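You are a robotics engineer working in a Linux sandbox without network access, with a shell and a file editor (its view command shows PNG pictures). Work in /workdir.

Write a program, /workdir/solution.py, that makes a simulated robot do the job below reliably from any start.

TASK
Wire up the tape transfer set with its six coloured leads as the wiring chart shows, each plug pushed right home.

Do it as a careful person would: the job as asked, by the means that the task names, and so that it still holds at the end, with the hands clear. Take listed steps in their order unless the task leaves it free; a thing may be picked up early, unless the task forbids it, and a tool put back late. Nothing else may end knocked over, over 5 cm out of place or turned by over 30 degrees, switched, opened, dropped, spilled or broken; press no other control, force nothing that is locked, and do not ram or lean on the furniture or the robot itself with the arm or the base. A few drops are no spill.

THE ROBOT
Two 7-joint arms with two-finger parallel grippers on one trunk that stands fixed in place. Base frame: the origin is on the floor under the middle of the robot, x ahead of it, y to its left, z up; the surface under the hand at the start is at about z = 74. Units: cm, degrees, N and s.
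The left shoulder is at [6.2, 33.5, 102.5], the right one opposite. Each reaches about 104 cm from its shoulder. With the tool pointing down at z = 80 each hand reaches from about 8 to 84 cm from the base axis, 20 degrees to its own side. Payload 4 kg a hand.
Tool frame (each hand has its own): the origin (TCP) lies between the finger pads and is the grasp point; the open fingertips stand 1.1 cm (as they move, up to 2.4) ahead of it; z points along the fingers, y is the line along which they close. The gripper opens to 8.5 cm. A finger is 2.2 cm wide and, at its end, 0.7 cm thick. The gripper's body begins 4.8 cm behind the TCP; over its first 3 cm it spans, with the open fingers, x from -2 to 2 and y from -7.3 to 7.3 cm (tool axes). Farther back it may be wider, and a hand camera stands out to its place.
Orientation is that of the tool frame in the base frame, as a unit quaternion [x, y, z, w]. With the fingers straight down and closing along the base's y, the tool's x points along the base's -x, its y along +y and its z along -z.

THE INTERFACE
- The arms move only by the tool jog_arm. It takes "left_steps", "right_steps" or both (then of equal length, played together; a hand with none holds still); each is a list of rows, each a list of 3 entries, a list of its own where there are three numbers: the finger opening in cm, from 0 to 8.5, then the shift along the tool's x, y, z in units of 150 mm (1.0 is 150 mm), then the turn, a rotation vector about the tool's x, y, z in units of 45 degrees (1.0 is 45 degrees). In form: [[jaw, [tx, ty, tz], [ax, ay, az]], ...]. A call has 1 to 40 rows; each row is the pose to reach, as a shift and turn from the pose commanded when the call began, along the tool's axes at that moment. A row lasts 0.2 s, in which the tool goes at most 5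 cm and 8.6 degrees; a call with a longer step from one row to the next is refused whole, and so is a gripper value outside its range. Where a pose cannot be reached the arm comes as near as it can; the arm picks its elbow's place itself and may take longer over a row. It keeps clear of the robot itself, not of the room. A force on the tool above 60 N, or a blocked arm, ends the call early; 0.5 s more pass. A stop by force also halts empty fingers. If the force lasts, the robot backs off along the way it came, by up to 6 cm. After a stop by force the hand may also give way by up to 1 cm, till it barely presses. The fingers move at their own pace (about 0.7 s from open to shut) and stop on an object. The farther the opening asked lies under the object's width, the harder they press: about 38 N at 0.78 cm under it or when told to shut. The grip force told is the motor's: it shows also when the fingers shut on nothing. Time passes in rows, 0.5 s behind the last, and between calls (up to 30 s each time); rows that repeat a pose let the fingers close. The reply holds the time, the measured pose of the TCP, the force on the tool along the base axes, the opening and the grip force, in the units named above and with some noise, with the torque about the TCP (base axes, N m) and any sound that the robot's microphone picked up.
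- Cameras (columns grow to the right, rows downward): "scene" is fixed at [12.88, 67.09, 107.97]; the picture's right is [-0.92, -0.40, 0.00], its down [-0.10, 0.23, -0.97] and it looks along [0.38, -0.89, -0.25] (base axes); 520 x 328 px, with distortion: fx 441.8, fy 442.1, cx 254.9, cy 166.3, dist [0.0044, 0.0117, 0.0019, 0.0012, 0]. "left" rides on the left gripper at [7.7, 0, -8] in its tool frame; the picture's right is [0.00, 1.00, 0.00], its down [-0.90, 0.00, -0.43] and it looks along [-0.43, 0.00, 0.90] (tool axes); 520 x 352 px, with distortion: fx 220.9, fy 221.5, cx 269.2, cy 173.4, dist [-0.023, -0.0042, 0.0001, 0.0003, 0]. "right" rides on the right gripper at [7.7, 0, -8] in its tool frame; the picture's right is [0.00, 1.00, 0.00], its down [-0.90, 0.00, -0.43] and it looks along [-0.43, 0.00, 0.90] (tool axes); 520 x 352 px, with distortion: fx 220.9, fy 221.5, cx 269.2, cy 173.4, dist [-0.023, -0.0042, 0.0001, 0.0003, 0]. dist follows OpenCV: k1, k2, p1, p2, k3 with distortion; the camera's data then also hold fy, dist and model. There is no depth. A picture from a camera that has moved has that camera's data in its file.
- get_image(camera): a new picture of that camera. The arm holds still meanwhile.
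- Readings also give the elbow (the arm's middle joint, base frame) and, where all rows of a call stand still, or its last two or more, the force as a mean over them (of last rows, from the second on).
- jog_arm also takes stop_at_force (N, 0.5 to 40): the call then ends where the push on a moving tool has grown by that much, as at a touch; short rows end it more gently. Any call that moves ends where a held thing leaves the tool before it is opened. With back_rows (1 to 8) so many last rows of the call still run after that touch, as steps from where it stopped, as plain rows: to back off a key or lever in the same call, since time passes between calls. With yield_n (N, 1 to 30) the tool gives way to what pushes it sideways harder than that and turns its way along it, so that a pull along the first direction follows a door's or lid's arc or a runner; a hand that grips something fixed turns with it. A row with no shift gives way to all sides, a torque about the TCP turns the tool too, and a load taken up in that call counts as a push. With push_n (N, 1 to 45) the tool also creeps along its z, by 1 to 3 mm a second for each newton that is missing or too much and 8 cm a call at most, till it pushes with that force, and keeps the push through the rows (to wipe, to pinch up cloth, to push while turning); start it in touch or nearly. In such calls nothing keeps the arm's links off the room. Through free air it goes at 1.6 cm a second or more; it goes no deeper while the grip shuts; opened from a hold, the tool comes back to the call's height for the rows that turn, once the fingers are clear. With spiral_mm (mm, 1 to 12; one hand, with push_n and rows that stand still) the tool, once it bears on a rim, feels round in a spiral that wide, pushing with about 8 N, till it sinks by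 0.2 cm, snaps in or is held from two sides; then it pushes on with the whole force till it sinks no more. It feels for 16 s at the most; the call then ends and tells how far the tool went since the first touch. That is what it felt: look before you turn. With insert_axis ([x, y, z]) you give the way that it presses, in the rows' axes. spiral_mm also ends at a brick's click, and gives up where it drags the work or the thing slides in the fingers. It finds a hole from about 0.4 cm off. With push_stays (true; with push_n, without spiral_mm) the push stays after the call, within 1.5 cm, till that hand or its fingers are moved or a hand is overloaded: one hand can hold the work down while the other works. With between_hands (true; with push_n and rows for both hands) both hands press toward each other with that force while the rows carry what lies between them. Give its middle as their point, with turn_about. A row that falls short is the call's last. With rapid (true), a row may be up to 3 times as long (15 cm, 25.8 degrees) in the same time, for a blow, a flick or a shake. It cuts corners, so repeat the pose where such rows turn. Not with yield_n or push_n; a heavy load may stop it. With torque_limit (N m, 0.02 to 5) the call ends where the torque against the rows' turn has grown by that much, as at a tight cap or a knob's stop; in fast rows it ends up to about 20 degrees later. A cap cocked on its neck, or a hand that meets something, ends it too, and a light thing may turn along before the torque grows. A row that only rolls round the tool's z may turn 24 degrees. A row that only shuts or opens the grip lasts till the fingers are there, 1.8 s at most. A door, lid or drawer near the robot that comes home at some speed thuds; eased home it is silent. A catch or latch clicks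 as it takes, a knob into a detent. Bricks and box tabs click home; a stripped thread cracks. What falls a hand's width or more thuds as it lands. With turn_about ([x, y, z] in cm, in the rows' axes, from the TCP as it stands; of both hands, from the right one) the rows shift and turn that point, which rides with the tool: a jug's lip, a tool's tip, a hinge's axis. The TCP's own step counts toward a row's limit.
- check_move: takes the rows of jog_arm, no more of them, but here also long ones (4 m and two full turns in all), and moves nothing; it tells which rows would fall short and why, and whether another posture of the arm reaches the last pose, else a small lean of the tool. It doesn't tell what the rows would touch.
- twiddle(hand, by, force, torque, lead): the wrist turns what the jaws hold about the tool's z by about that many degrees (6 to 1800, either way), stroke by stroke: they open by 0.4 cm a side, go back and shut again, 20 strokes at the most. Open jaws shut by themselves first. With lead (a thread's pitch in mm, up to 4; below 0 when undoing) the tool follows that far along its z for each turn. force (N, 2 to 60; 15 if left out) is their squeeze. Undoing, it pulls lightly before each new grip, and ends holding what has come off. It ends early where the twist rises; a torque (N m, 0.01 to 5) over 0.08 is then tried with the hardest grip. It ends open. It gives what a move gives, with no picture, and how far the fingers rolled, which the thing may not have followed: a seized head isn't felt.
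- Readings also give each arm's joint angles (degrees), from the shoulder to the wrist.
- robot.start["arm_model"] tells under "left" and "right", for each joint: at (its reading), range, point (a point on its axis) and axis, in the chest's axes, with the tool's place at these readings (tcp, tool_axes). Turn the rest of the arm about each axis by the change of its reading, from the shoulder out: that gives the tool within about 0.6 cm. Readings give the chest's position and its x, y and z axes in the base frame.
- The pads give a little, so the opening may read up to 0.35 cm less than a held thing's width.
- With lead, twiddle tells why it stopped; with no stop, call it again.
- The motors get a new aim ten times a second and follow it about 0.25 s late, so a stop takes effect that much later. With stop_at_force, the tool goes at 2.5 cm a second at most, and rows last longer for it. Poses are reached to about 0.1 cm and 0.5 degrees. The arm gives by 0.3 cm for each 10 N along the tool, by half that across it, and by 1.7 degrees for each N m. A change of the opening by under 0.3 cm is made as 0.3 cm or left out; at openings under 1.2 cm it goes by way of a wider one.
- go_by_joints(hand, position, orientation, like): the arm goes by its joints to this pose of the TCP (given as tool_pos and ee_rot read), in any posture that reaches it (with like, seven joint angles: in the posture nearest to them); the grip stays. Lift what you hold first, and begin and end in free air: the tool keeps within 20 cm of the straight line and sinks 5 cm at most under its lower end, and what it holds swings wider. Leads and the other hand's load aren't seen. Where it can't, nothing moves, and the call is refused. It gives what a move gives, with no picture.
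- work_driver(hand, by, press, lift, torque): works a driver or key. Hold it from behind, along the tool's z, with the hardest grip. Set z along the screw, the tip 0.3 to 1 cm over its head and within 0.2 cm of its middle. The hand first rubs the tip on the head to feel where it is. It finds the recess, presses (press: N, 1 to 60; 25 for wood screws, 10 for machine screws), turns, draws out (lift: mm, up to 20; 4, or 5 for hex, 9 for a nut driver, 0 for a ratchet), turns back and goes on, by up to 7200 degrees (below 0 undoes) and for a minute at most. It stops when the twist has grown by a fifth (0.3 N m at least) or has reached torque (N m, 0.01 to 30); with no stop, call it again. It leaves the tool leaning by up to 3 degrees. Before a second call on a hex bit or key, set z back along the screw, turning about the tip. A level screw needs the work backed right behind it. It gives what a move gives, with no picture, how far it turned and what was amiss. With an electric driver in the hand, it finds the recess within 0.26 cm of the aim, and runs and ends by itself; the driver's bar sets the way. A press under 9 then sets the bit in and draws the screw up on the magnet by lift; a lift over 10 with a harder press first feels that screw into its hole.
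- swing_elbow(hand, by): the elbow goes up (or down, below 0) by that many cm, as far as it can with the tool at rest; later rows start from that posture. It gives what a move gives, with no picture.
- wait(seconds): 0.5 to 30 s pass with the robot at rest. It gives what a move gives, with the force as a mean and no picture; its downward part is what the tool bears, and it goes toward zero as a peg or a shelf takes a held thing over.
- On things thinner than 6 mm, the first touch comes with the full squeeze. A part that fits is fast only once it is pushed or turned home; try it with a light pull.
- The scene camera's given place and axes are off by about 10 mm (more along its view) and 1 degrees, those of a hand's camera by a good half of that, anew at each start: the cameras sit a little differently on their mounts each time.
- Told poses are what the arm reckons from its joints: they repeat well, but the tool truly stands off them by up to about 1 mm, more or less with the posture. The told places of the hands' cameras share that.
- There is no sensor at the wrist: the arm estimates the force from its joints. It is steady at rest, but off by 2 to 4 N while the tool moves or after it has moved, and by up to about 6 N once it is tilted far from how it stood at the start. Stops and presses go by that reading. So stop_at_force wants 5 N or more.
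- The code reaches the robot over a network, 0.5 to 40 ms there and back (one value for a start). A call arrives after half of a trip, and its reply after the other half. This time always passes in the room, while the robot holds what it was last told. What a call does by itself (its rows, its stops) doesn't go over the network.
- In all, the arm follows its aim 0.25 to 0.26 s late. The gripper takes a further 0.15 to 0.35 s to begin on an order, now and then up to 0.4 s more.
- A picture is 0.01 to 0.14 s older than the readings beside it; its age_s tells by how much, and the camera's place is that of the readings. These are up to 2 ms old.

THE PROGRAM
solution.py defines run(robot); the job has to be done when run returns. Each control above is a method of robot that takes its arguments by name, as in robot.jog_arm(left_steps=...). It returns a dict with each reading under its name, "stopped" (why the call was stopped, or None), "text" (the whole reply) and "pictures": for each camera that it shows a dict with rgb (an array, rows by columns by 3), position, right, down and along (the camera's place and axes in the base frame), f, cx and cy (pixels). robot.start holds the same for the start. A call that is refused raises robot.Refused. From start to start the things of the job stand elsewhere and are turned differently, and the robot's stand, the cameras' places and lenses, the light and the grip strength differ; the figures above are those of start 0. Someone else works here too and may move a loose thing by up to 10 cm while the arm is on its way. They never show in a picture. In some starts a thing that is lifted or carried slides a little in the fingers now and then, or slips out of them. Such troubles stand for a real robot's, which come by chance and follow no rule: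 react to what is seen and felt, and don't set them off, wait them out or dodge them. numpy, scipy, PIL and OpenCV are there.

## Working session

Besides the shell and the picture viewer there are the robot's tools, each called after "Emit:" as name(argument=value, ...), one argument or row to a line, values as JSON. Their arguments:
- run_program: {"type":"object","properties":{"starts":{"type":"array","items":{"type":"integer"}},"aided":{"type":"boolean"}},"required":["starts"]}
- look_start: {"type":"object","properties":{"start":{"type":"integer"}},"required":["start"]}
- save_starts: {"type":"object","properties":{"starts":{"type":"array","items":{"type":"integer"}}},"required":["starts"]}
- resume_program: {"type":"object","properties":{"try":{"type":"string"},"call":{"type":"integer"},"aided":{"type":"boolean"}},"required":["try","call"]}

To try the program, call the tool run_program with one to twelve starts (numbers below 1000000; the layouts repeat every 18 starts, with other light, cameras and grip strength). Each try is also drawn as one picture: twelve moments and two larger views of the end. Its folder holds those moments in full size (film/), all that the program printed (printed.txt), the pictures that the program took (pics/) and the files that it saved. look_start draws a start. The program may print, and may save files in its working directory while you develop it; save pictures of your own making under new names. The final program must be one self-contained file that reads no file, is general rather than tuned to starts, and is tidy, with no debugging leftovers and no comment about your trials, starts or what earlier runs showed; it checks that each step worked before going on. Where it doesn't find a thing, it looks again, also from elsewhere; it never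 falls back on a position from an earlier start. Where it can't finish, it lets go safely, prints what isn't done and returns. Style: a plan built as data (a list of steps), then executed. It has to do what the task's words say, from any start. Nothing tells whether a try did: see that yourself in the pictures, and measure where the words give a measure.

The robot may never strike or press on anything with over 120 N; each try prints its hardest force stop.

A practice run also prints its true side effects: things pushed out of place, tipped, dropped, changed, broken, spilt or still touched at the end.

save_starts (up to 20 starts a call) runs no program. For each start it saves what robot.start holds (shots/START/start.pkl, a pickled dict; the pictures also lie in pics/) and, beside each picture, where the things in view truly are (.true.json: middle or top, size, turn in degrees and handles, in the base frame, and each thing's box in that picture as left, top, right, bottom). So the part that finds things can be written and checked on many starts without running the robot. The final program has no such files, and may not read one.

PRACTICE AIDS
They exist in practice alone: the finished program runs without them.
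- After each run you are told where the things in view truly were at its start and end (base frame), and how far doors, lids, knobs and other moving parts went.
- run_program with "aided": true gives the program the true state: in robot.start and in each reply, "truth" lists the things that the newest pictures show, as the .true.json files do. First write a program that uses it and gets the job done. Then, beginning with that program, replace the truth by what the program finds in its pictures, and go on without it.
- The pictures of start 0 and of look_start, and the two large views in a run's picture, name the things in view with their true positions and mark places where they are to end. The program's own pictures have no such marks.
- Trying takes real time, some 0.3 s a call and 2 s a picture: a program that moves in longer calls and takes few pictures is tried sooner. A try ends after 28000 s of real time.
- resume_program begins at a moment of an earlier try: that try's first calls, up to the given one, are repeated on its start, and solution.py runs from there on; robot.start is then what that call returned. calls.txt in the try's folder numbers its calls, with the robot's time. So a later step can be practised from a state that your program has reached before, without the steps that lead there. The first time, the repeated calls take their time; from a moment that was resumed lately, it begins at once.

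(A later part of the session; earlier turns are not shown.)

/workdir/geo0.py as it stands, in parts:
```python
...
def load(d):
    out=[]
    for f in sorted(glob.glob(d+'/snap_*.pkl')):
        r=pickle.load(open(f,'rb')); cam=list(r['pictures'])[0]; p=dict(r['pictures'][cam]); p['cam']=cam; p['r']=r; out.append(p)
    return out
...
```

View /workdir/v/m.png

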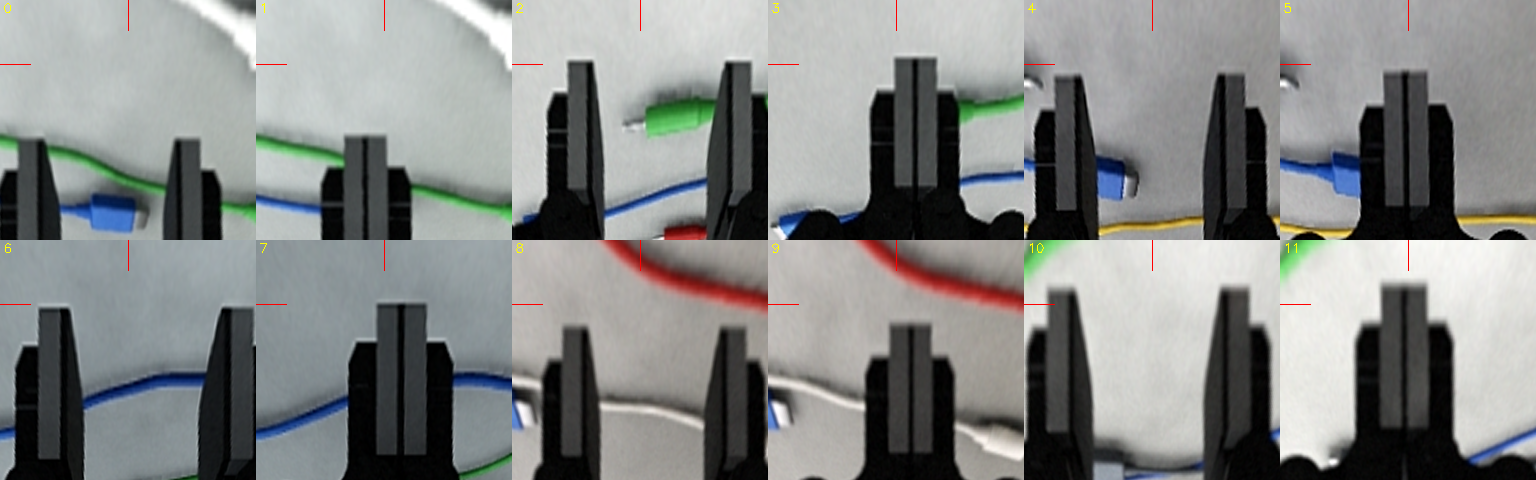

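```bash
mkdir -p /workdir/src; cd /workdir; cat > src/a_data.py <<'E'
"""Wires up the tape transfer set: six leads, twelve plugs, each pushed home until it snaps.

Lengths are in cm, angles in degrees, forces in N. A pose is [x, y, z, yaw, pitch, roll] of the
tool in the bench frame. That frame's origin lies on the floor under the player's VIDEO OUT
socket; x points into the front panels and y to the left along them.
"""
from collections import namedtuple

import cv2
import numpy as np
from scipy.optimize import least_squares
from scipy.spatial.transform import Rotation

# ---------------------------------------------------------------- the equipment

TABLE = 74.0
SOCKET_HEIGHT = 4.0
TABLE_FRONT, TABLE_LEFT, TABLE_RIGHT = -33.0, 16.0, -84.0  # the part of the top that is used
LEAD_LENGTH = 44.0

Shape = namedtuple("Shape", "length width height nose round")
PHONO = Shape(2.8, 1.2, 1.2, 0.9, True)
PLUGS = {
    "yellow": PHONO,
    "white": PHONO,
    "red": PHONO,
    "green": Shape(2.7, 1.0, 1.0, 1.4, True),
    "grey": Shape(2.7, 2.0, 1.1, 0.9, False),
    "blue": Shape(2.7, 1.65, 0.8, 0.9, False),
}

Box = namedtuple("Box", "right left height")
BOXES = {
    "player": Box(-9.0, 13.5, 8.0),
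    "converter": Box(-33.3, -10.8, 6.5),
    "monitor": Box(-50.7, -35.3, 18.0),
    "drive": Box(-58.7, -53.0, 12.0),
}

# Each socket's colour, and about where it sits along the row; the exact places are measured.
Socket = namedtuple("Socket", "colour y")
SOCKETS = {
    "player VIDEO IN": Socket("yellow", 11.8),
    "player L IN": Socket("white", 8.4),
    "player R IN": Socket("red", 5.0),
    "player VIDEO OUT": Socket("yellow", 0.0),
    "player L OUT": Socket("white", -3.4),
    "player R OUT": Socket("red", -6.8),
    "converter VIDEO IN": Socket("yellow", -12.6),
    "converter L IN": Socket("white", -16.0),
    "converter R IN": Socket("red", -19.4),
    "converter PICTURE": Socket("grey", -23.6),
    "converter SOUND": Socket("green", -27.6),
    "converter DATA": Socket("blue", -31.3),
    "monitor PICTURE": Socket("grey", -40.5),
    "monitor SOUND": Socket("green", -45.5),
    "drive DATA": Socket("blue", -56.0),
}

# The wiring chart: each lead's left and right socket.
CHART = {
    "yellow": ("player VIDEO OUT", "converter VIDEO IN"),
    "white": ("player L OUT", "converter L IN"),
    "red": ("player R OUT", "converter R IN"),
    "grey": ("converter PICTURE", "monitor PICTURE"),
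    "green": ("converter SOUND", "monitor SOUND"),
    "blue": ("converter DATA", "drive DATA"),
}

# ---------------------------------------------------------------- the robot

SIDE = {"left": 1, "right": -1}
FINGER_REACH = 2.4  # the nearly shut fingertips stand this far ahead of the TCP
FINGER_HALF_WIDTH = 1.1
WRIST_BACK = 31.0  # from the TCP back to the wrist
ARM_SPAN = (26.0, 71.5)  # usable distances between shoulder and wrist


# ---------------------------------------------------------------- geometry

def direction(yaw):
    """The level unit vector, or vectors, at that heading."""
    return np.stack([np.cos(np.radians(yaw)), np.sin(np.radians(yaw))], -1)


def near_angle(angle, near):
    """The same angle, within half a turn of the other one."""
    return near + (angle - near + 180) % 360 - 180


def tool_axes(yaw, pitch=0.0, roll=0.0):
    """The fingers point down, tipped ahead by pitch and leftward by roll; the camera is behind."""
    turn = Rotation.from_euler("ZXY", [yaw, roll, -pitch], degrees=True)
    return turn.as_matrix() @ np.diag([-1.0, 1.0, -1.0])


def tool_angles(axes):
    turn = Rotation.from_matrix(axes @ np.diag([-1.0, 1.0, -1.0]))
    yaw, roll, pitch = turn.as_euler("ZXY", degrees=True)
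    return np.array([yaw, -pitch, roll])


def pose_of(point, yaw, pitch=0.0, roll=0.0, at=(0.0, 0.0, 0.0)):
    """The pose that brings the place `at` of the tool frame to the point."""
    return np.r_[np.asarray(point) - tool_axes(yaw, pitch, roll) @ at, yaw, pitch, roll]


def shifted(pose, x=0.0, y=0.0, z=0.0):
    return pose + np.array([x, y, z, 0.0, 0.0, 0.0])


def grid(*axes):
    return np.stack(np.meshgrid(*axes, indexing="ij"), -1)


class Bench:
    """Where the row of sockets stands in the robot's base frame."""

    def __init__(self, x=0.0, y=0.0, yaw=0.0):
        self.place(x, y, yaw)
        self.socket_y = {name: socket.y for name, socket in SOCKETS.items()}

    def place(self, x, y, yaw):
        self.origin = np.array([x, y, 0.0])
        self.yaw = yaw
        self.axes = Rotation.from_euler("z", yaw, degrees=True).as_matrix()

    def to_base(self, points):
        return points @ self.axes.T + self.origin

    def from_base(self, points):
        return (points - self.origin) @ self.axes

    def socket(self, name):
        return np.array([0.0, self.socket_y[name], TABLE + SOCKET_HEIGHT])

E
cat > src/b_cal.py <<'E'

# ---------------------------------------------------------------- pictures

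class View:
    """A hand camera's picture. `mount` corrects its told place: a shift and a rotation vector."""

    def __init__(self, picture, hand, tool, opening, mount):
        self.picture, self.hand, self.opening, self.mount = picture, hand, opening, mount
        self.tool_position, self.tool_axes = tool
        self.rgb = np.asarray(picture["rgb"], np.float32)

    def camera(self):
        """The camera's place and axes in the base frame."""
        axes = np.array([self.picture[key] for key in ("right", "down", "along")]).T
        return (np.asarray(self.picture["position"]) + axes @ self.mount[:3],
                axes @ Rotation.from_rotvec(self.mount[3:]).as_matrix())

    def project(self, points):
        """Pixels of points of the base frame."""
        centre, axes = self.camera()
        seen = (points - centre) @ axes
        depth = np.maximum(seen[..., 2], 0.4 * np.linalg.norm(seen, axis=-1))
        x, y = seen[..., 0] / depth, seen[..., 1] / depth
        k1, k2, p1, p2, k3 = self.picture["dist"]
        r2 = x * x + y * y
        radial = 1 + r2 * (k1 + r2 * (k2 + r2 * k3))
        x, y = (x * radial + 2 * p1 * x * y + p2 * (r2 + 2 * x * x),
                y * radial + p1 * (r2 + 2 * y * y) + 2 * p2 * x * y)
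        return np.stack([self.picture["f"] * x + self.picture["cx"],
                         self.picture["fy"] * y + self.picture["cy"]], -1)

    def colours(self, points):
        """What the picture shows at a two-dimensional array of points."""
        pixels = self.project(points).astype(np.float32)
        colours = cv2.remap(self.rgb, pixels, None, cv2.INTER_CUBIC, None, cv2.BORDER_REPLICATE)
        return np.maximum(colours, 0)

    def shows(self, points):
        """Which points lie in the picture and are not behind the hand's own fingers."""
        pixels = self.project(points)
        inside = ((pixels > 2) & (pixels < np.array(self.rgb.shape[1::-1]) - 3)).all(-1)
        eye = (self.camera()[0] - self.tool_position) @ self.tool_axes
        ray = (points - self.tool_position) @ self.tool_axes - eye
        hit = eye + ray * ((1.2 - eye[0]) / np.minimum(ray[..., :1], -1e-6))
        aside, ahead = np.abs(hit[..., 1]) - self.opening / 2, hit[..., 2]
        finger = ((ahead < FINGER_REACH + 0.3) & (aside < 1.5 + 1.3 * np.maximum(0, -0.3 - ahead))
                  & (aside > -0.3 - 0.45 * (FINGER_REACH - ahead)))
        return inside & ~finger & (ahead > -4.6)

    def on_tool(self, points):
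        return points @ self.tool_axes.T + self.tool_position


def tint(rgb, colour):
    """How strongly the pixels show a lead's colour; for white and grey, how light they are."""
    red, green, blue = np.moveaxis(rgb, -1, 0)
    if colour == "yellow":
        return np.minimum(red, green) - blue - np.abs(red - 1.15 * green)
    if colour == "red":
        return red - np.maximum(green, blue) - np.abs(green - blue)
    if colour == "green":
        return green - np.maximum(red, blue)
    if colour == "blue":
        return blue - np.maximum(red, green)
    return rgb.min(-1)


def peak(scores):
    """The highest score of a map, and its place to a fraction of a cell."""
    cell = np.unravel_index(scores.argmax(), scores.shape)
    place = np.array(cell, float)
    for axis, line in enumerate((scores[:, cell[1]], scores[cell[0]])):
        if 0 < cell[axis] < len(line) - 1:
            before, top, after = line[cell[axis] - 1:cell[axis] + 2]
            place[axis] += 0.5 * (before - after) / min(before - 2 * top + after, -1e-9)
    return scores[cell], place


def match(view, place, pattern, size, search, reading, step=0.05):
    """Slides a pattern of half that size over a plane; place(a, b) gives the plane's points.

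    Returns the correlation for each shift up to `search`, cell by cell of `step`.
    """
    def cells(half):
        return np.arange(-round(half / step), round(half / step) + 1) * step

    a, b = np.moveaxis(grid(cells(size[0]), cells(size[1])), -1, 0)
    template = cv2.GaussianBlur(pattern(a, b).astype(np.float32), (0, 0), 0.08 / step)
    a, b = np.moveaxis(grid(cells(size[0] + search), cells(size[1] + search)), -1, 0)
    patch = reading(view.colours(place(a, b))).astype(np.float32)
    return cv2.matchTemplate(patch, template, cv2.TM_CCOEFF_NORMED)


def shift_of(scores, step=0.05):
    score, place = peak(scores)
    return score, (place - (np.array(scores.shape) - 1) / 2) * step


# ---------------------------------------------------------------- sockets and camera mounts

def find_row(view):
    """The rough place of the socket row in a picture from above: (score, x, y, yaw)."""
    step = 0.25
    xs, ys = np.arange(35, 90, step), np.arange(-85, 60, step)
    points = grid(xs, ys, [TABLE + SOCKET_HEIGHT])[:, :, 0]
    rgb = cv2.GaussianBlur(view.colours(points), (0, 0), 0.7)
    rings = {}
    for colour in ("yellow", "red", "green", "blue", "white"):
        level = np.clip(tint(rgb, colour) / (rgb.mean(-1) + 25), 0, 0.6)
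        if colour == "white":
            level = np.clip(np.log((rgb.min(-1) + 25) / (cv2.blur(rgb.min(-1), (9, 9)) + 25)), 0, 0.6)
        beside = np.maximum(np.roll(level, 7, 1), np.roll(level, -7, 1))
        rings[colour] = (level - beside) * view.shows(points)
    found = []
    for yaw in np.arange(-20, 20.1, 1.0):
        along = direction(yaw + 90) / step
        total = sum(np.roll(rings[colour], tuple(np.round(-y * along).astype(int)), (0, 1))
                    for colour, y in SOCKETS.values() if colour in rings)
        score, (i, j) = peak(total)
        found.append((score, xs[0] + i * step, ys[0] + j * step, yaw))
    return max(found)


def socket_scores(view, bench, name, search):
    """Correlation with the socket's coloured surround, for shifts along y and z."""
    colour = SOCKETS[name].colour
    centre = bench.socket(name)

    def place(a, b):
        return bench.to_base(centre + np.stack([0 * a, a, b], -1))

    def ring(a, b):
        return (np.hypot(a, b) < 0.78) & (np.hypot(a, b) > 0.22)

    def frame(a, b):
        half = PLUGS[colour].width / 4 + 0.65
        return (abs(a) < half) & (abs(b) < 0.68) & ~((abs(a) < half - 0.4) & (abs(b) < 0.28))

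    pattern, size = (ring, (1.15, 1.0)) if PLUGS[colour].round else (frame, (1.5, 0.95))
    return match(view, place, pattern, size, search, lambda rgb: tint(rgb, colour))


def find_sockets(view, bench, search):
    """The pixels of the sockets in a picture, by name."""
    eye = bench.from_base(view.camera()[0])
    corners = np.array([[0, a, b] for a in (-1.2, 1.2) for b in (-0.9, 0.9)])
    scores = {name: socket_scores(view, bench, name, search) for name in SOCKETS
              if view.shows(bench.to_base(bench.socket(name) + corners)).all()
              and abs(bench.socket_y[name] - eye[1]) < 1.4 * abs(eye[0])}
    if not scores:
        return {}
    common = shift_of(sum(np.maximum(score, 0) ** 2 for score in scores.values()))[1]
    pixels = {}
    for name, score in scores.items():
        best, shift = shift_of(score)
        if best > 0.7 and np.abs(shift - common).max() < 0.3 + 0.3 * search:
            pixels[name] = view.project(bench.to_base(bench.socket(name) + np.r_[0, shift]))
    return pixels


FINGERTIP = np.array([FINGER_HALF_WIDTH, 0.0, FINGER_REACH])  # the shut tips' edge nearest the camera


def find_fingertip(view):
    """The pixel of the shut fingers' tip, seen dark against the table, or None."""
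    def place(a, b):
        return view.on_tool(FINGERTIP + np.stack([0 * a, a, b - 0.6], -1))

    def outline(a, b):
        return 1.0 - ((abs(a) < 0.55) & (b < 0.6) | (abs(a) < 1.12) & (b < -0.25))

    scores = match(view, place, outline, (1.5, 1.2), 3.0, lambda rgb: rgb.max(-1))
    best, shift = shift_of(scores)
    return view.project(view.on_tool(FINGERTIP + np.r_[0, shift])) if best > 0.75 else None


def adjust(bench, mounts, sightings, tips):
    """Fits the bench's place, the sockets' places and both camera mounts to what was seen.

    sightings: (view, {socket: pixel}); tips: (view, pixel). Returns the typical miss in pixels.
    """
    nominal = np.array([socket.y for socket in SOCKETS.values()])
    rough = np.r_[bench.origin[:2], bench.yaw]
    spread = np.r_[5, 5, 5, np.tile([0.6] * 3 + [0.012] * 3, 2), np.full(len(SOCKETS), 0.06)]

    def misses(change):
        bench.place(*(rough + change[:3]))
        mounts["left"][:], mounts["right"][:] = change[3:9], change[9:15]
        bench.socket_y = dict(zip(SOCKETS, nominal + change[15:]))
        out = [view.project(bench.to_base(np.array([bench.socket(name) for name in pixels])))
               - np.array(list(pixels.values())) for view, pixels in sightings if pixels]
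        out += [[2, 0.5] * (view.project(view.on_tool(FINGERTIP)) - pixel) for view, pixel in tips]
        return np.concatenate([miss.ravel() for miss in out])

    start = np.r_[0, 0, 0, mounts["left"], mounts["right"], np.zeros(len(SOCKETS))]
    fit = least_squares(lambda change: np.r_[misses(change) / 0.3, change / spread], start,
                        x_scale=spread, loss="soft_l1", f_scale=2.0)
    return np.median(np.abs(misses(fit.x)))

E
cat > tcal.py <<'E'
import sys,glob,pickle,time
exec(open('src/a_data.py').read()+open('src/b_cal.py').read())
np.set_printoptions(precision=2,suppress=True,linewidth=200)
def mk(r,h,mounts):
    return View(r['pictures'][h],h,(np.array(r[h+'_tool_pos']),Rotation.from_quat(r[h+'_ee_rot']).as_matrix()),r[h+'_width'],mounts[h])
def ld(d):
    mounts=dict(left=np.zeros(6),right=np.zeros(6)); V=[]
    for f in sorted(glob.glob(d+'/snap_*.pkl')):
        r=pickle.load(open(f,'rb')); h=list(r['pictures'])[0]; v=mk(r,h,mounts); v.name=f.split('/')[-1][9:-4]; v.r=r; V.append(v)
    return V,mounts
def cal(d,say=True):
    V,mounts=ld(d)
    rows=[find_row(v) for v in V if v.name=='over']
    bench=Bench(*max(rows)[1:])
    tips=[(v,find_fingertip(v)) for v in V if v.name=='fing' and v.opening<.5]
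    S=[v for v in V if v.name=='sock']
    for search in(2.0,.6,.4):
        t=time.time(); s=[(v,find_sockets(v,bench,search)) for v in S]
        m=adjust(bench,mounts,s,tips)
        if say: print([len(p) for v,p in s],round(m,3),bench.origin,round(bench.yaw,3),'%.1f'%(time.time()-t))
    if say:
        print(np.array(rows).ravel())
        for h in mounts: print(h,mounts[h][:3],np.degrees(mounts[h][3:]))
        print(np.array(list(bench.socket_y.values()))-bench.socket_y['player VIDEO OUT'])
        for v,p in tips: print('tip',v.project(v.on_tool(FINGERTIP))-p)
    return V,bench
if __name__=='__main__':
    for d in sys.argv[1:]: cal(d)
E
python3 tcal.py runs/011_start*
```

```text
[2, 6, 2, 4, 3, 3, 3, 4, 4, 6] 0.148 [56.45 18.17  0.  ] 0.121 0.4
[6, 6, 6, 5, 6, 1, 3, 5, 3, 7] 0.135 [56.44 18.18  0.  ] 0.167 0.2
[6, 6, 6, 5, 6, 1, 3, 5, 3, 7] 0.137 [56.44 18.18  0.  ] 0.167 0.2
[ 3.02 57.7  17.76 -1.    3.05 57.52 17.45  0.    1.8  59.46 30.56 -6.    2.42 56.3  17.92  0.    1.24 56.49 -6.44  0.    0.97 51.25  0.5   9.  ]
left [ 0.37 -0.77  0.84] [ 0.14  0.52 -0.23]
right [-0.53 -0.16 -1.17] [-0.76  0.04 -0.05]
[ 11.82   8.4    5.     0.    -3.39  -6.78 -12.59 -16.   -19.38 -23.58 -27.6  -31.29 -40.57 -45.58 -56.  ]
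tip [ 0.03 -1.85]
tip [-0.04 -0.73]
[6, 4, 6, 6, 6, 1, 2, 3, 3, 5] 0.127 [66.36 18.03  0.  ] 0.161 0.4
[6, 4, 6, 6, 6, 0, 2, 5, 4, 6] 0.124 [66.36 18.03  0.  ] 0.108 0.2
[6, 4, 6, 6, 6, 0, 2, 5, 4, 6] 0.124 [66.36 18.03  0.  ] 0.109 0.2
[ 3.95 66.48 17.69  0.    3.32 66.47 17.78  0.    1.74 67.04 30.7  -3.    2.14 66.27 19.3   0.    1.01 59.8  -8.78 15.    1.08 58.34 -8.74 15.  ]
left [-0.14 -0.18 -0.35] [-0.21  0.97  0.18]
right [-0.28  0.07  0.88] [-0.64 -0.56  0.15]
[ 11.79   8.41   5.04   0.    -3.39  -6.8  -12.58 -15.98 -19.35 -23.59 -27.58 -31.26 -40.57 -45.55 -55.99]
tip [-0.3 -0. ]
tip [ 0.17 -1.69]
[5, 4, 5, 5, 4, 1, 2, 5, 4, 6] 0.142 [51.39 28.08  0.  ] 0.024 0.3
[5, 6, 6, 6, 5, 1, 2, 5, 4, 5] 0.143 [51.39 28.07  0.  ] -0.018 0.2
[5, 6, 6, 6, 5, 1, 2, 5, 4, 5] 0.145 [51.39 28.07  0.  ] -0.017 0.2
[ 3.52 51.47 28.42  0.    3.53 51.48 28.42  0.    1.7  51.11 28.07  1.    2.76 50.76 27.86  0.    1.36 50.49 27.79  1.    0.64 40.32 26.6  13.  ]
left [-0.36 -0.24 -0.52] [ 0.02  0.06 -0.1 ]
right [ 0.18  0.15 -0.09] [-0.71 -0.35  0.38]
[ 11.79   8.39   5.02   0.    -3.41  -6.8  -12.59 -16.   -19.38 -23.6  -27.6  -31.31 -40.59 -45.59 -56.01]
tip [-0.31 -1.33]
tip [ 0.16 -1.17]
```

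```bash
cd /workdir && ls && cat src/a_data.py && cat src/b_cal.py
```

```text
base0.py
e1.py
e2.py
e3.py
geo0.py
kin0.py
lib1.py
mont.py
pics
runs
sh.py
shots
solution.py
src
start0
t1.py
tcal.py
v
view1.py
"""Wires up the tape transfer set: six leads, twelve plugs, each pushed home until it snaps.

Lengths are in cm, angles in degrees, forces in N. A pose is [x, y, z, yaw, pitch, roll] of the
tool in the bench frame. That frame's origin lies on the floor under the player's VIDEO OUT
socket; x points into the front panels and y to the left along them.
"""
from collections import namedtuple

import cv2
import numpy as np
from scipy.optimize import least_squares
from scipy.spatial.transform import Rotation

# ---------------------------------------------------------------- the equipment

TABLE = 74.0
SOCKET_HEIGHT = 4.0
TABLE_FRONT, TABLE_LEFT, TABLE_RIGHT = -33.0, 16.0, -84.0  # the part of the top that is used
LEAD_LENGTH = 44.0

Shape = namedtuple("Shape", "length width height nose round")
PHONO = Shape(2.8, 1.2, 1.2, 0.9, True)
PLUGS = {
    "yellow": PHONO,
    "white": PHONO,
    "red": PHONO,
    "green": Shape(2.7, 1.0, 1.0, 1.4, True),
    "grey": Shape(2.7, 2.0, 1.1, 0.9, False),
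    "blue": Shape(2.7, 1.65, 0.8, 0.9, False),
}

Box = namedtuple("Box", "right left height")
BOXES = {
    "player": Box(-9.0, 13.5, 8.0),
    "converter": Box(-33.3, -10.8, 6.5),
    "monitor": Box(-50.7, -35.3, 18.0),
    "drive": Box(-58.7, -53.0, 12.0),
}

# Each socket's colour, and about where it sits along the row; the exact places are measured.
Socket = namedtuple("Socket", "colour y")
SOCKETS = {
    "player VIDEO IN": Socket("yellow", 11.8),
    "player L IN": Socket("white", 8.4),
    "player R IN": Socket("red", 5.0),
    "player VIDEO OUT": Socket("yellow", 0.0),
    "player L OUT": Socket("white", -3.4),
    "player R OUT": Socket("red", -6.8),
    "converter VIDEO IN": Socket("yellow", -12.6),
    "converter L IN": Socket("white", -16.0),
    "converter R IN": Socket("red", -19.4),
    "converter PICTURE": Socket("grey", -23.6),
    "converter SOUND": Socket("green", -27.6),
    "converter DATA": Socket("blue", -31.3),
    "monitor PICTURE": Socket("grey", -40.5),
    "monitor SOUND": Socket("green", -45.5),
    "drive DATA": Socket("blue", -56.0),
}

# The wiring chart: each lead's left and right socket.
CHART = {
    "yellow": ("player VIDEO OUT", "converter VIDEO IN"),
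    "white": ("player L OUT", "converter L IN"),
    "red": ("player R OUT", "converter R IN"),
    "grey": ("converter PICTURE", "monitor PICTURE"),
    "green": ("converter SOUND", "monitor SOUND"),
    "blue": ("converter DATA", "drive DATA"),
}

# ---------------------------------------------------------------- the robot

SIDE = {"left": 1, "right": -1}
FINGER_REACH = 2.4  # the nearly shut fingertips stand this far ahead of the TCP
FINGER_HALF_WIDTH = 1.1
WRIST_BACK = 31.0  # from the TCP back to the wrist
ARM_SPAN = (26.0, 71.5)  # usable distances between shoulder and wrist


# ---------------------------------------------------------------- geometry

def direction(yaw):
    """The level unit vector, or vectors, at that heading."""
    return np.stack([np.cos(np.radians(yaw)), np.sin(np.radians(yaw))], -1)


def near_angle(angle, near):
    """The same angle, within half a turn of the other one."""
    return near + (angle - near + 180) % 360 - 180


def tool_axes(yaw, pitch=0.0, roll=0.0):
    """The fingers point down, tipped ahead by pitch and leftward by roll; the camera is behind."""
    turn = Rotation.from_euler("ZXY", [yaw, roll, -pitch], degrees=True)
    return turn.as_matrix() @ np.diag([-1.0, 1.0, -1.0])


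def tool_angles(axes):
    turn = Rotation.from_matrix(axes @ np.diag([-1.0, 1.0, -1.0]))
    yaw, roll, pitch = turn.as_euler("ZXY", degrees=True)
    return np.array([yaw, -pitch, roll])


def pose_of(point, yaw, pitch=0.0, roll=0.0, at=(0.0, 0.0, 0.0)):
    """The pose that brings the place `at` of the tool frame to the point."""
    return np.r_[np.asarray(point) - tool_axes(yaw, pitch, roll) @ at, yaw, pitch, roll]


def shifted(pose, x=0.0, y=0.0, z=0.0):
    return pose + np.array([x, y, z, 0.0, 0.0, 0.0])


def grid(*axes):
    return np.stack(np.meshgrid(*axes, indexing="ij"), -1)


class Bench:
    """Where the row of sockets stands in the robot's base frame."""

    def __init__(self, x=0.0, y=0.0, yaw=0.0):
        self.place(x, y, yaw)
        self.socket_y = {name: socket.y for name, socket in SOCKETS.items()}

    def place(self, x, y, yaw):
        self.origin = np.array([x, y, 0.0])
        self.yaw = yaw
        self.axes = Rotation.from_euler("z", yaw, degrees=True).as_matrix()

    def to_base(self, points):
        return points @ self.axes.T + self.origin

    def from_base(self, points):
        return (points - self.origin) @ self.axes

    def socket(self, name):
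        return np.array([0.0, self.socket_y[name], TABLE + SOCKET_HEIGHT])


# ---------------------------------------------------------------- pictures

class View:
    """A hand camera's picture. `mount` corrects its told place: a shift and a rotation vector."""

    def __init__(self, picture, hand, tool, opening, mount):
        self.picture, self.hand, self.opening, self.mount = picture, hand, opening, mount
        self.tool_position, self.tool_axes = tool
        self.rgb = np.asarray(picture["rgb"], np.float32)

    def camera(self):
        """The camera's place and axes in the base frame."""
        axes = np.array([self.picture[key] for key in ("right", "down", "along")]).T
        return (np.asarray(self.picture["position"]) + axes @ self.mount[:3],
                axes @ Rotation.from_rotvec(self.mount[3:]).as_matrix())

    def project(self, points):
        """Pixels of points of the base frame."""
        centre, axes = self.camera()
        seen = (points - centre) @ axes
        depth = np.maximum(seen[..., 2], 0.4 * np.linalg.norm(seen, axis=-1))
        x, y = seen[..., 0] / depth, seen[..., 1] / depth
        k1, k2, p1, p2, k3 = self.picture["dist"]
        r2 = x * x + y * y
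        radial = 1 + r2 * (k1 + r2 * (k2 + r2 * k3))
        x, y = (x * radial + 2 * p1 * x * y + p2 * (r2 + 2 * x * x),
                y * radial + p1 * (r2 + 2 * y * y) + 2 * p2 * x * y)
        return np.stack([self.picture["f"] * x + self.picture["cx"],
                         self.picture["fy"] * y + self.picture["cy"]], -1)

    def colours(self, points):
        """What the picture shows at a two-dimensional array of points."""
        pixels = self.project(points).astype(np.float32)
        colours = cv2.remap(self.rgb, pixels, None, cv2.INTER_CUBIC, None, cv2.BORDER_REPLICATE)
        return np.maximum(colours, 0)

    def shows(self, points):
        """Which points lie in the picture and are not behind the hand's own fingers."""
        pixels = self.project(points)
        inside = ((pixels > 2) & (pixels < np.array(self.rgb.shape[1::-1]) - 3)).all(-1)
        eye = (self.camera()[0] - self.tool_position) @ self.tool_axes
        ray = (points - self.tool_position) @ self.tool_axes - eye
        hit = eye + ray * ((1.2 - eye[0]) / np.minimum(ray[..., :1], -1e-6))
        aside, ahead = np.abs(hit[..., 1]) - self.opening / 2, hit[..., 2]
        finger = ((ahead < FINGER_REACH + 0.3) & (aside < 1.5 + 1.3 * np.maximum(0, -0.3 - ahead))
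                  & (aside > -0.3 - 0.45 * (FINGER_REACH - ahead)))
        return inside & ~finger & (ahead > -4.6)

    def on_tool(self, points):
        return points @ self.tool_axes.T + self.tool_position


def tint(rgb, colour):
    """How strongly the pixels show a lead's colour; for white and grey, how light they are."""
    red, green, blue = np.moveaxis(rgb, -1, 0)
    if colour == "yellow":
        return np.minimum(red, green) - blue - np.abs(red - 1.15 * green)
    if colour == "red":
        return red - np.maximum(green, blue) - np.abs(green - blue)
    if colour == "green":
        return green - np.maximum(red, blue)
    if colour == "blue":
        return blue - np.maximum(red, green)
    return rgb.min(-1)


def peak(scores):
    """The highest score of a map, and its place to a fraction of a cell."""
    cell = np.unravel_index(scores.argmax(), scores.shape)
    place = np.array(cell, float)
    for axis, line in enumerate((scores[:, cell[1]], scores[cell[0]])):
        if 0 < cell[axis] < len(line) - 1:
            before, top, after = line[cell[axis] - 1:cell[axis] + 2]
            place[axis] += 0.5 * (before - after) / min(before - 2 * top + after, -1e-9)
    return scores[cell], place


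def match(view, place, pattern, size, search, reading, step=0.05):
    """Slides a pattern of half that size over a plane; place(a, b) gives the plane's points.

    Returns the correlation for each shift up to `search`, cell by cell of `step`.
    """
    def cells(half):
        return np.arange(-round(half / step), round(half / step) + 1) * step

    a, b = np.moveaxis(grid(cells(size[0]), cells(size[1])), -1, 0)
    template = cv2.GaussianBlur(pattern(a, b).astype(np.float32), (0, 0), 0.08 / step)
    a, b = np.moveaxis(grid(cells(size[0] + search), cells(size[1] + search)), -1, 0)
    patch = reading(view.colours(place(a, b))).astype(np.float32)
    return cv2.matchTemplate(patch, template, cv2.TM_CCOEFF_NORMED)


def shift_of(scores, step=0.05):
    score, place = peak(scores)
    return score, (place - (np.array(scores.shape) - 1) / 2) * step


# ---------------------------------------------------------------- sockets and camera mounts

def find_row(view):
    """The rough place of the socket row in a picture from above: (score, x, y, yaw)."""
    step = 0.25
    xs, ys = np.arange(35, 90, step), np.arange(-85, 60, step)
    points = grid(xs, ys, [TABLE + SOCKET_HEIGHT])[:, :, 0]
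    rgb = cv2.GaussianBlur(view.colours(points), (0, 0), 0.7)
    rings = {}
    for colour in ("yellow", "red", "green", "blue", "white"):
        level = np.clip(tint(rgb, colour) / (rgb.mean(-1) + 25), 0, 0.6)
        if colour == "white":
            level = np.clip(np.log((rgb.min(-1) + 25) / (cv2.blur(rgb.min(-1), (9, 9)) + 25)), 0, 0.6)
        beside = np.maximum(np.roll(level, 7, 1), np.roll(level, -7, 1))
        rings[colour] = (level - beside) * view.shows(points)
    found = []
    for yaw in np.arange(-20, 20.1, 1.0):
        along = direction(yaw + 90) / step
        total = sum(np.roll(rings[colour], tuple(np.round(-y * along).astype(int)), (0, 1))
                    for colour, y in SOCKETS.values() if colour in rings)
        score, (i, j) = peak(total)
        found.append((score, xs[0] + i * step, ys[0] + j * step, yaw))
    return max(found)


def socket_scores(view, bench, name, search):
    """Correlation with the socket's coloured surround, for shifts along y and z."""
    colour = SOCKETS[name].colour
    centre = bench.socket(name)

    def place(a, b):
        return bench.to_base(centre + np.stack([0 * a, a, b], -1))

    def ring(a, b):
        return (np.hypot(a, b) < 0.78) & (np.hypot(a, b) > 0.22)

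    def frame(a, b):
        half = PLUGS[colour].width / 4 + 0.65
        return (abs(a) < half) & (abs(b) < 0.68) & ~((abs(a) < half - 0.4) & (abs(b) < 0.28))

    pattern, size = (ring, (1.15, 1.0)) if PLUGS[colour].round else (frame, (1.5, 0.95))
    return match(view, place, pattern, size, search, lambda rgb: tint(rgb, colour))


def find_sockets(view, bench, search):
    """The pixels of the sockets in a picture, by name."""
    eye = bench.from_base(view.camera()[0])
    corners = np.array([[0, a, b] for a in (-1.2, 1.2) for b in (-0.9, 0.9)])
    scores = {name: socket_scores(view, bench, name, search) for name in SOCKETS
              if view.shows(bench.to_base(bench.socket(name) + corners)).all()
              and abs(bench.socket_y[name] - eye[1]) < 1.4 * abs(eye[0])}
    if not scores:
        return {}
    common = shift_of(sum(np.maximum(score, 0) ** 2 for score in scores.values()))[1]
    pixels = {}
    for name, score in scores.items():
        best, shift = shift_of(score)
        if best > 0.7 and np.abs(shift - common).max() < 0.3 + 0.3 * search:
            pixels[name] = view.project(bench.to_base(bench.socket(name) + np.r_[0, shift]))
    return pixels


FINGERTIP = np.array([FINGER_HALF_WIDTH, 0.0, FINGER_REACH])  # the shut tips' edge nearest the camera


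def find_fingertip(view):
    """The pixel of the shut fingers' tip, seen dark against the table, or None."""
    def place(a, b):
        return view.on_tool(FINGERTIP + np.stack([0 * a, a, b - 0.6], -1))

    def outline(a, b):
        return 1.0 - ((abs(a) < 0.55) & (b < 0.6) | (abs(a) < 1.12) & (b < -0.25))

    scores = match(view, place, outline, (1.5, 1.2), 3.0, lambda rgb: rgb.max(-1))
    best, shift = shift_of(scores)
    return view.project(view.on_tool(FINGERTIP + np.r_[0, shift])) if best > 0.75 else None


def adjust(bench, mounts, sightings, tips):
    """Fits the bench's place, the sockets' places and both camera mounts to what was seen.

    sightings: (view, {socket: pixel}); tips: (view, pixel). Returns the typical miss in pixels.
    """
    nominal = np.array([socket.y for socket in SOCKETS.values()])
    rough = np.r_[bench.origin[:2], bench.yaw]
    spread = np.r_[5, 5, 5, np.tile([0.6] * 3 + [0.012] * 3, 2), np.full(len(SOCKETS), 0.06)]

    def misses(change):
        bench.place(*(rough + change[:3]))
        mounts["left"][:], mounts["right"][:] = change[3:9], change[9:15]
        bench.socket_y = dict(zip(SOCKETS, nominal + change[15:]))
        out = [view.project(bench.to_base(np.array([bench.socket(name) for name in pixels])))
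               - np.array(list(pixels.values())) for view, pixels in sightings if pixels]
        out += [[2, 0.5] * (view.project(view.on_tool(FINGERTIP)) - pixel) for view, pixel in tips]
        return np.concatenate([miss.ravel() for miss in out])

    start = np.r_[0, 0, 0, mounts["left"], mounts["right"], np.zeros(len(SOCKETS))]
    fit = least_squares(lambda change: np.r_[misses(change) / 0.3, change / spread], start,
                        x_scale=spread, loss="soft_l1", f_scale=2.0)
    return np.median(np.abs(misses(fit.x)))
```

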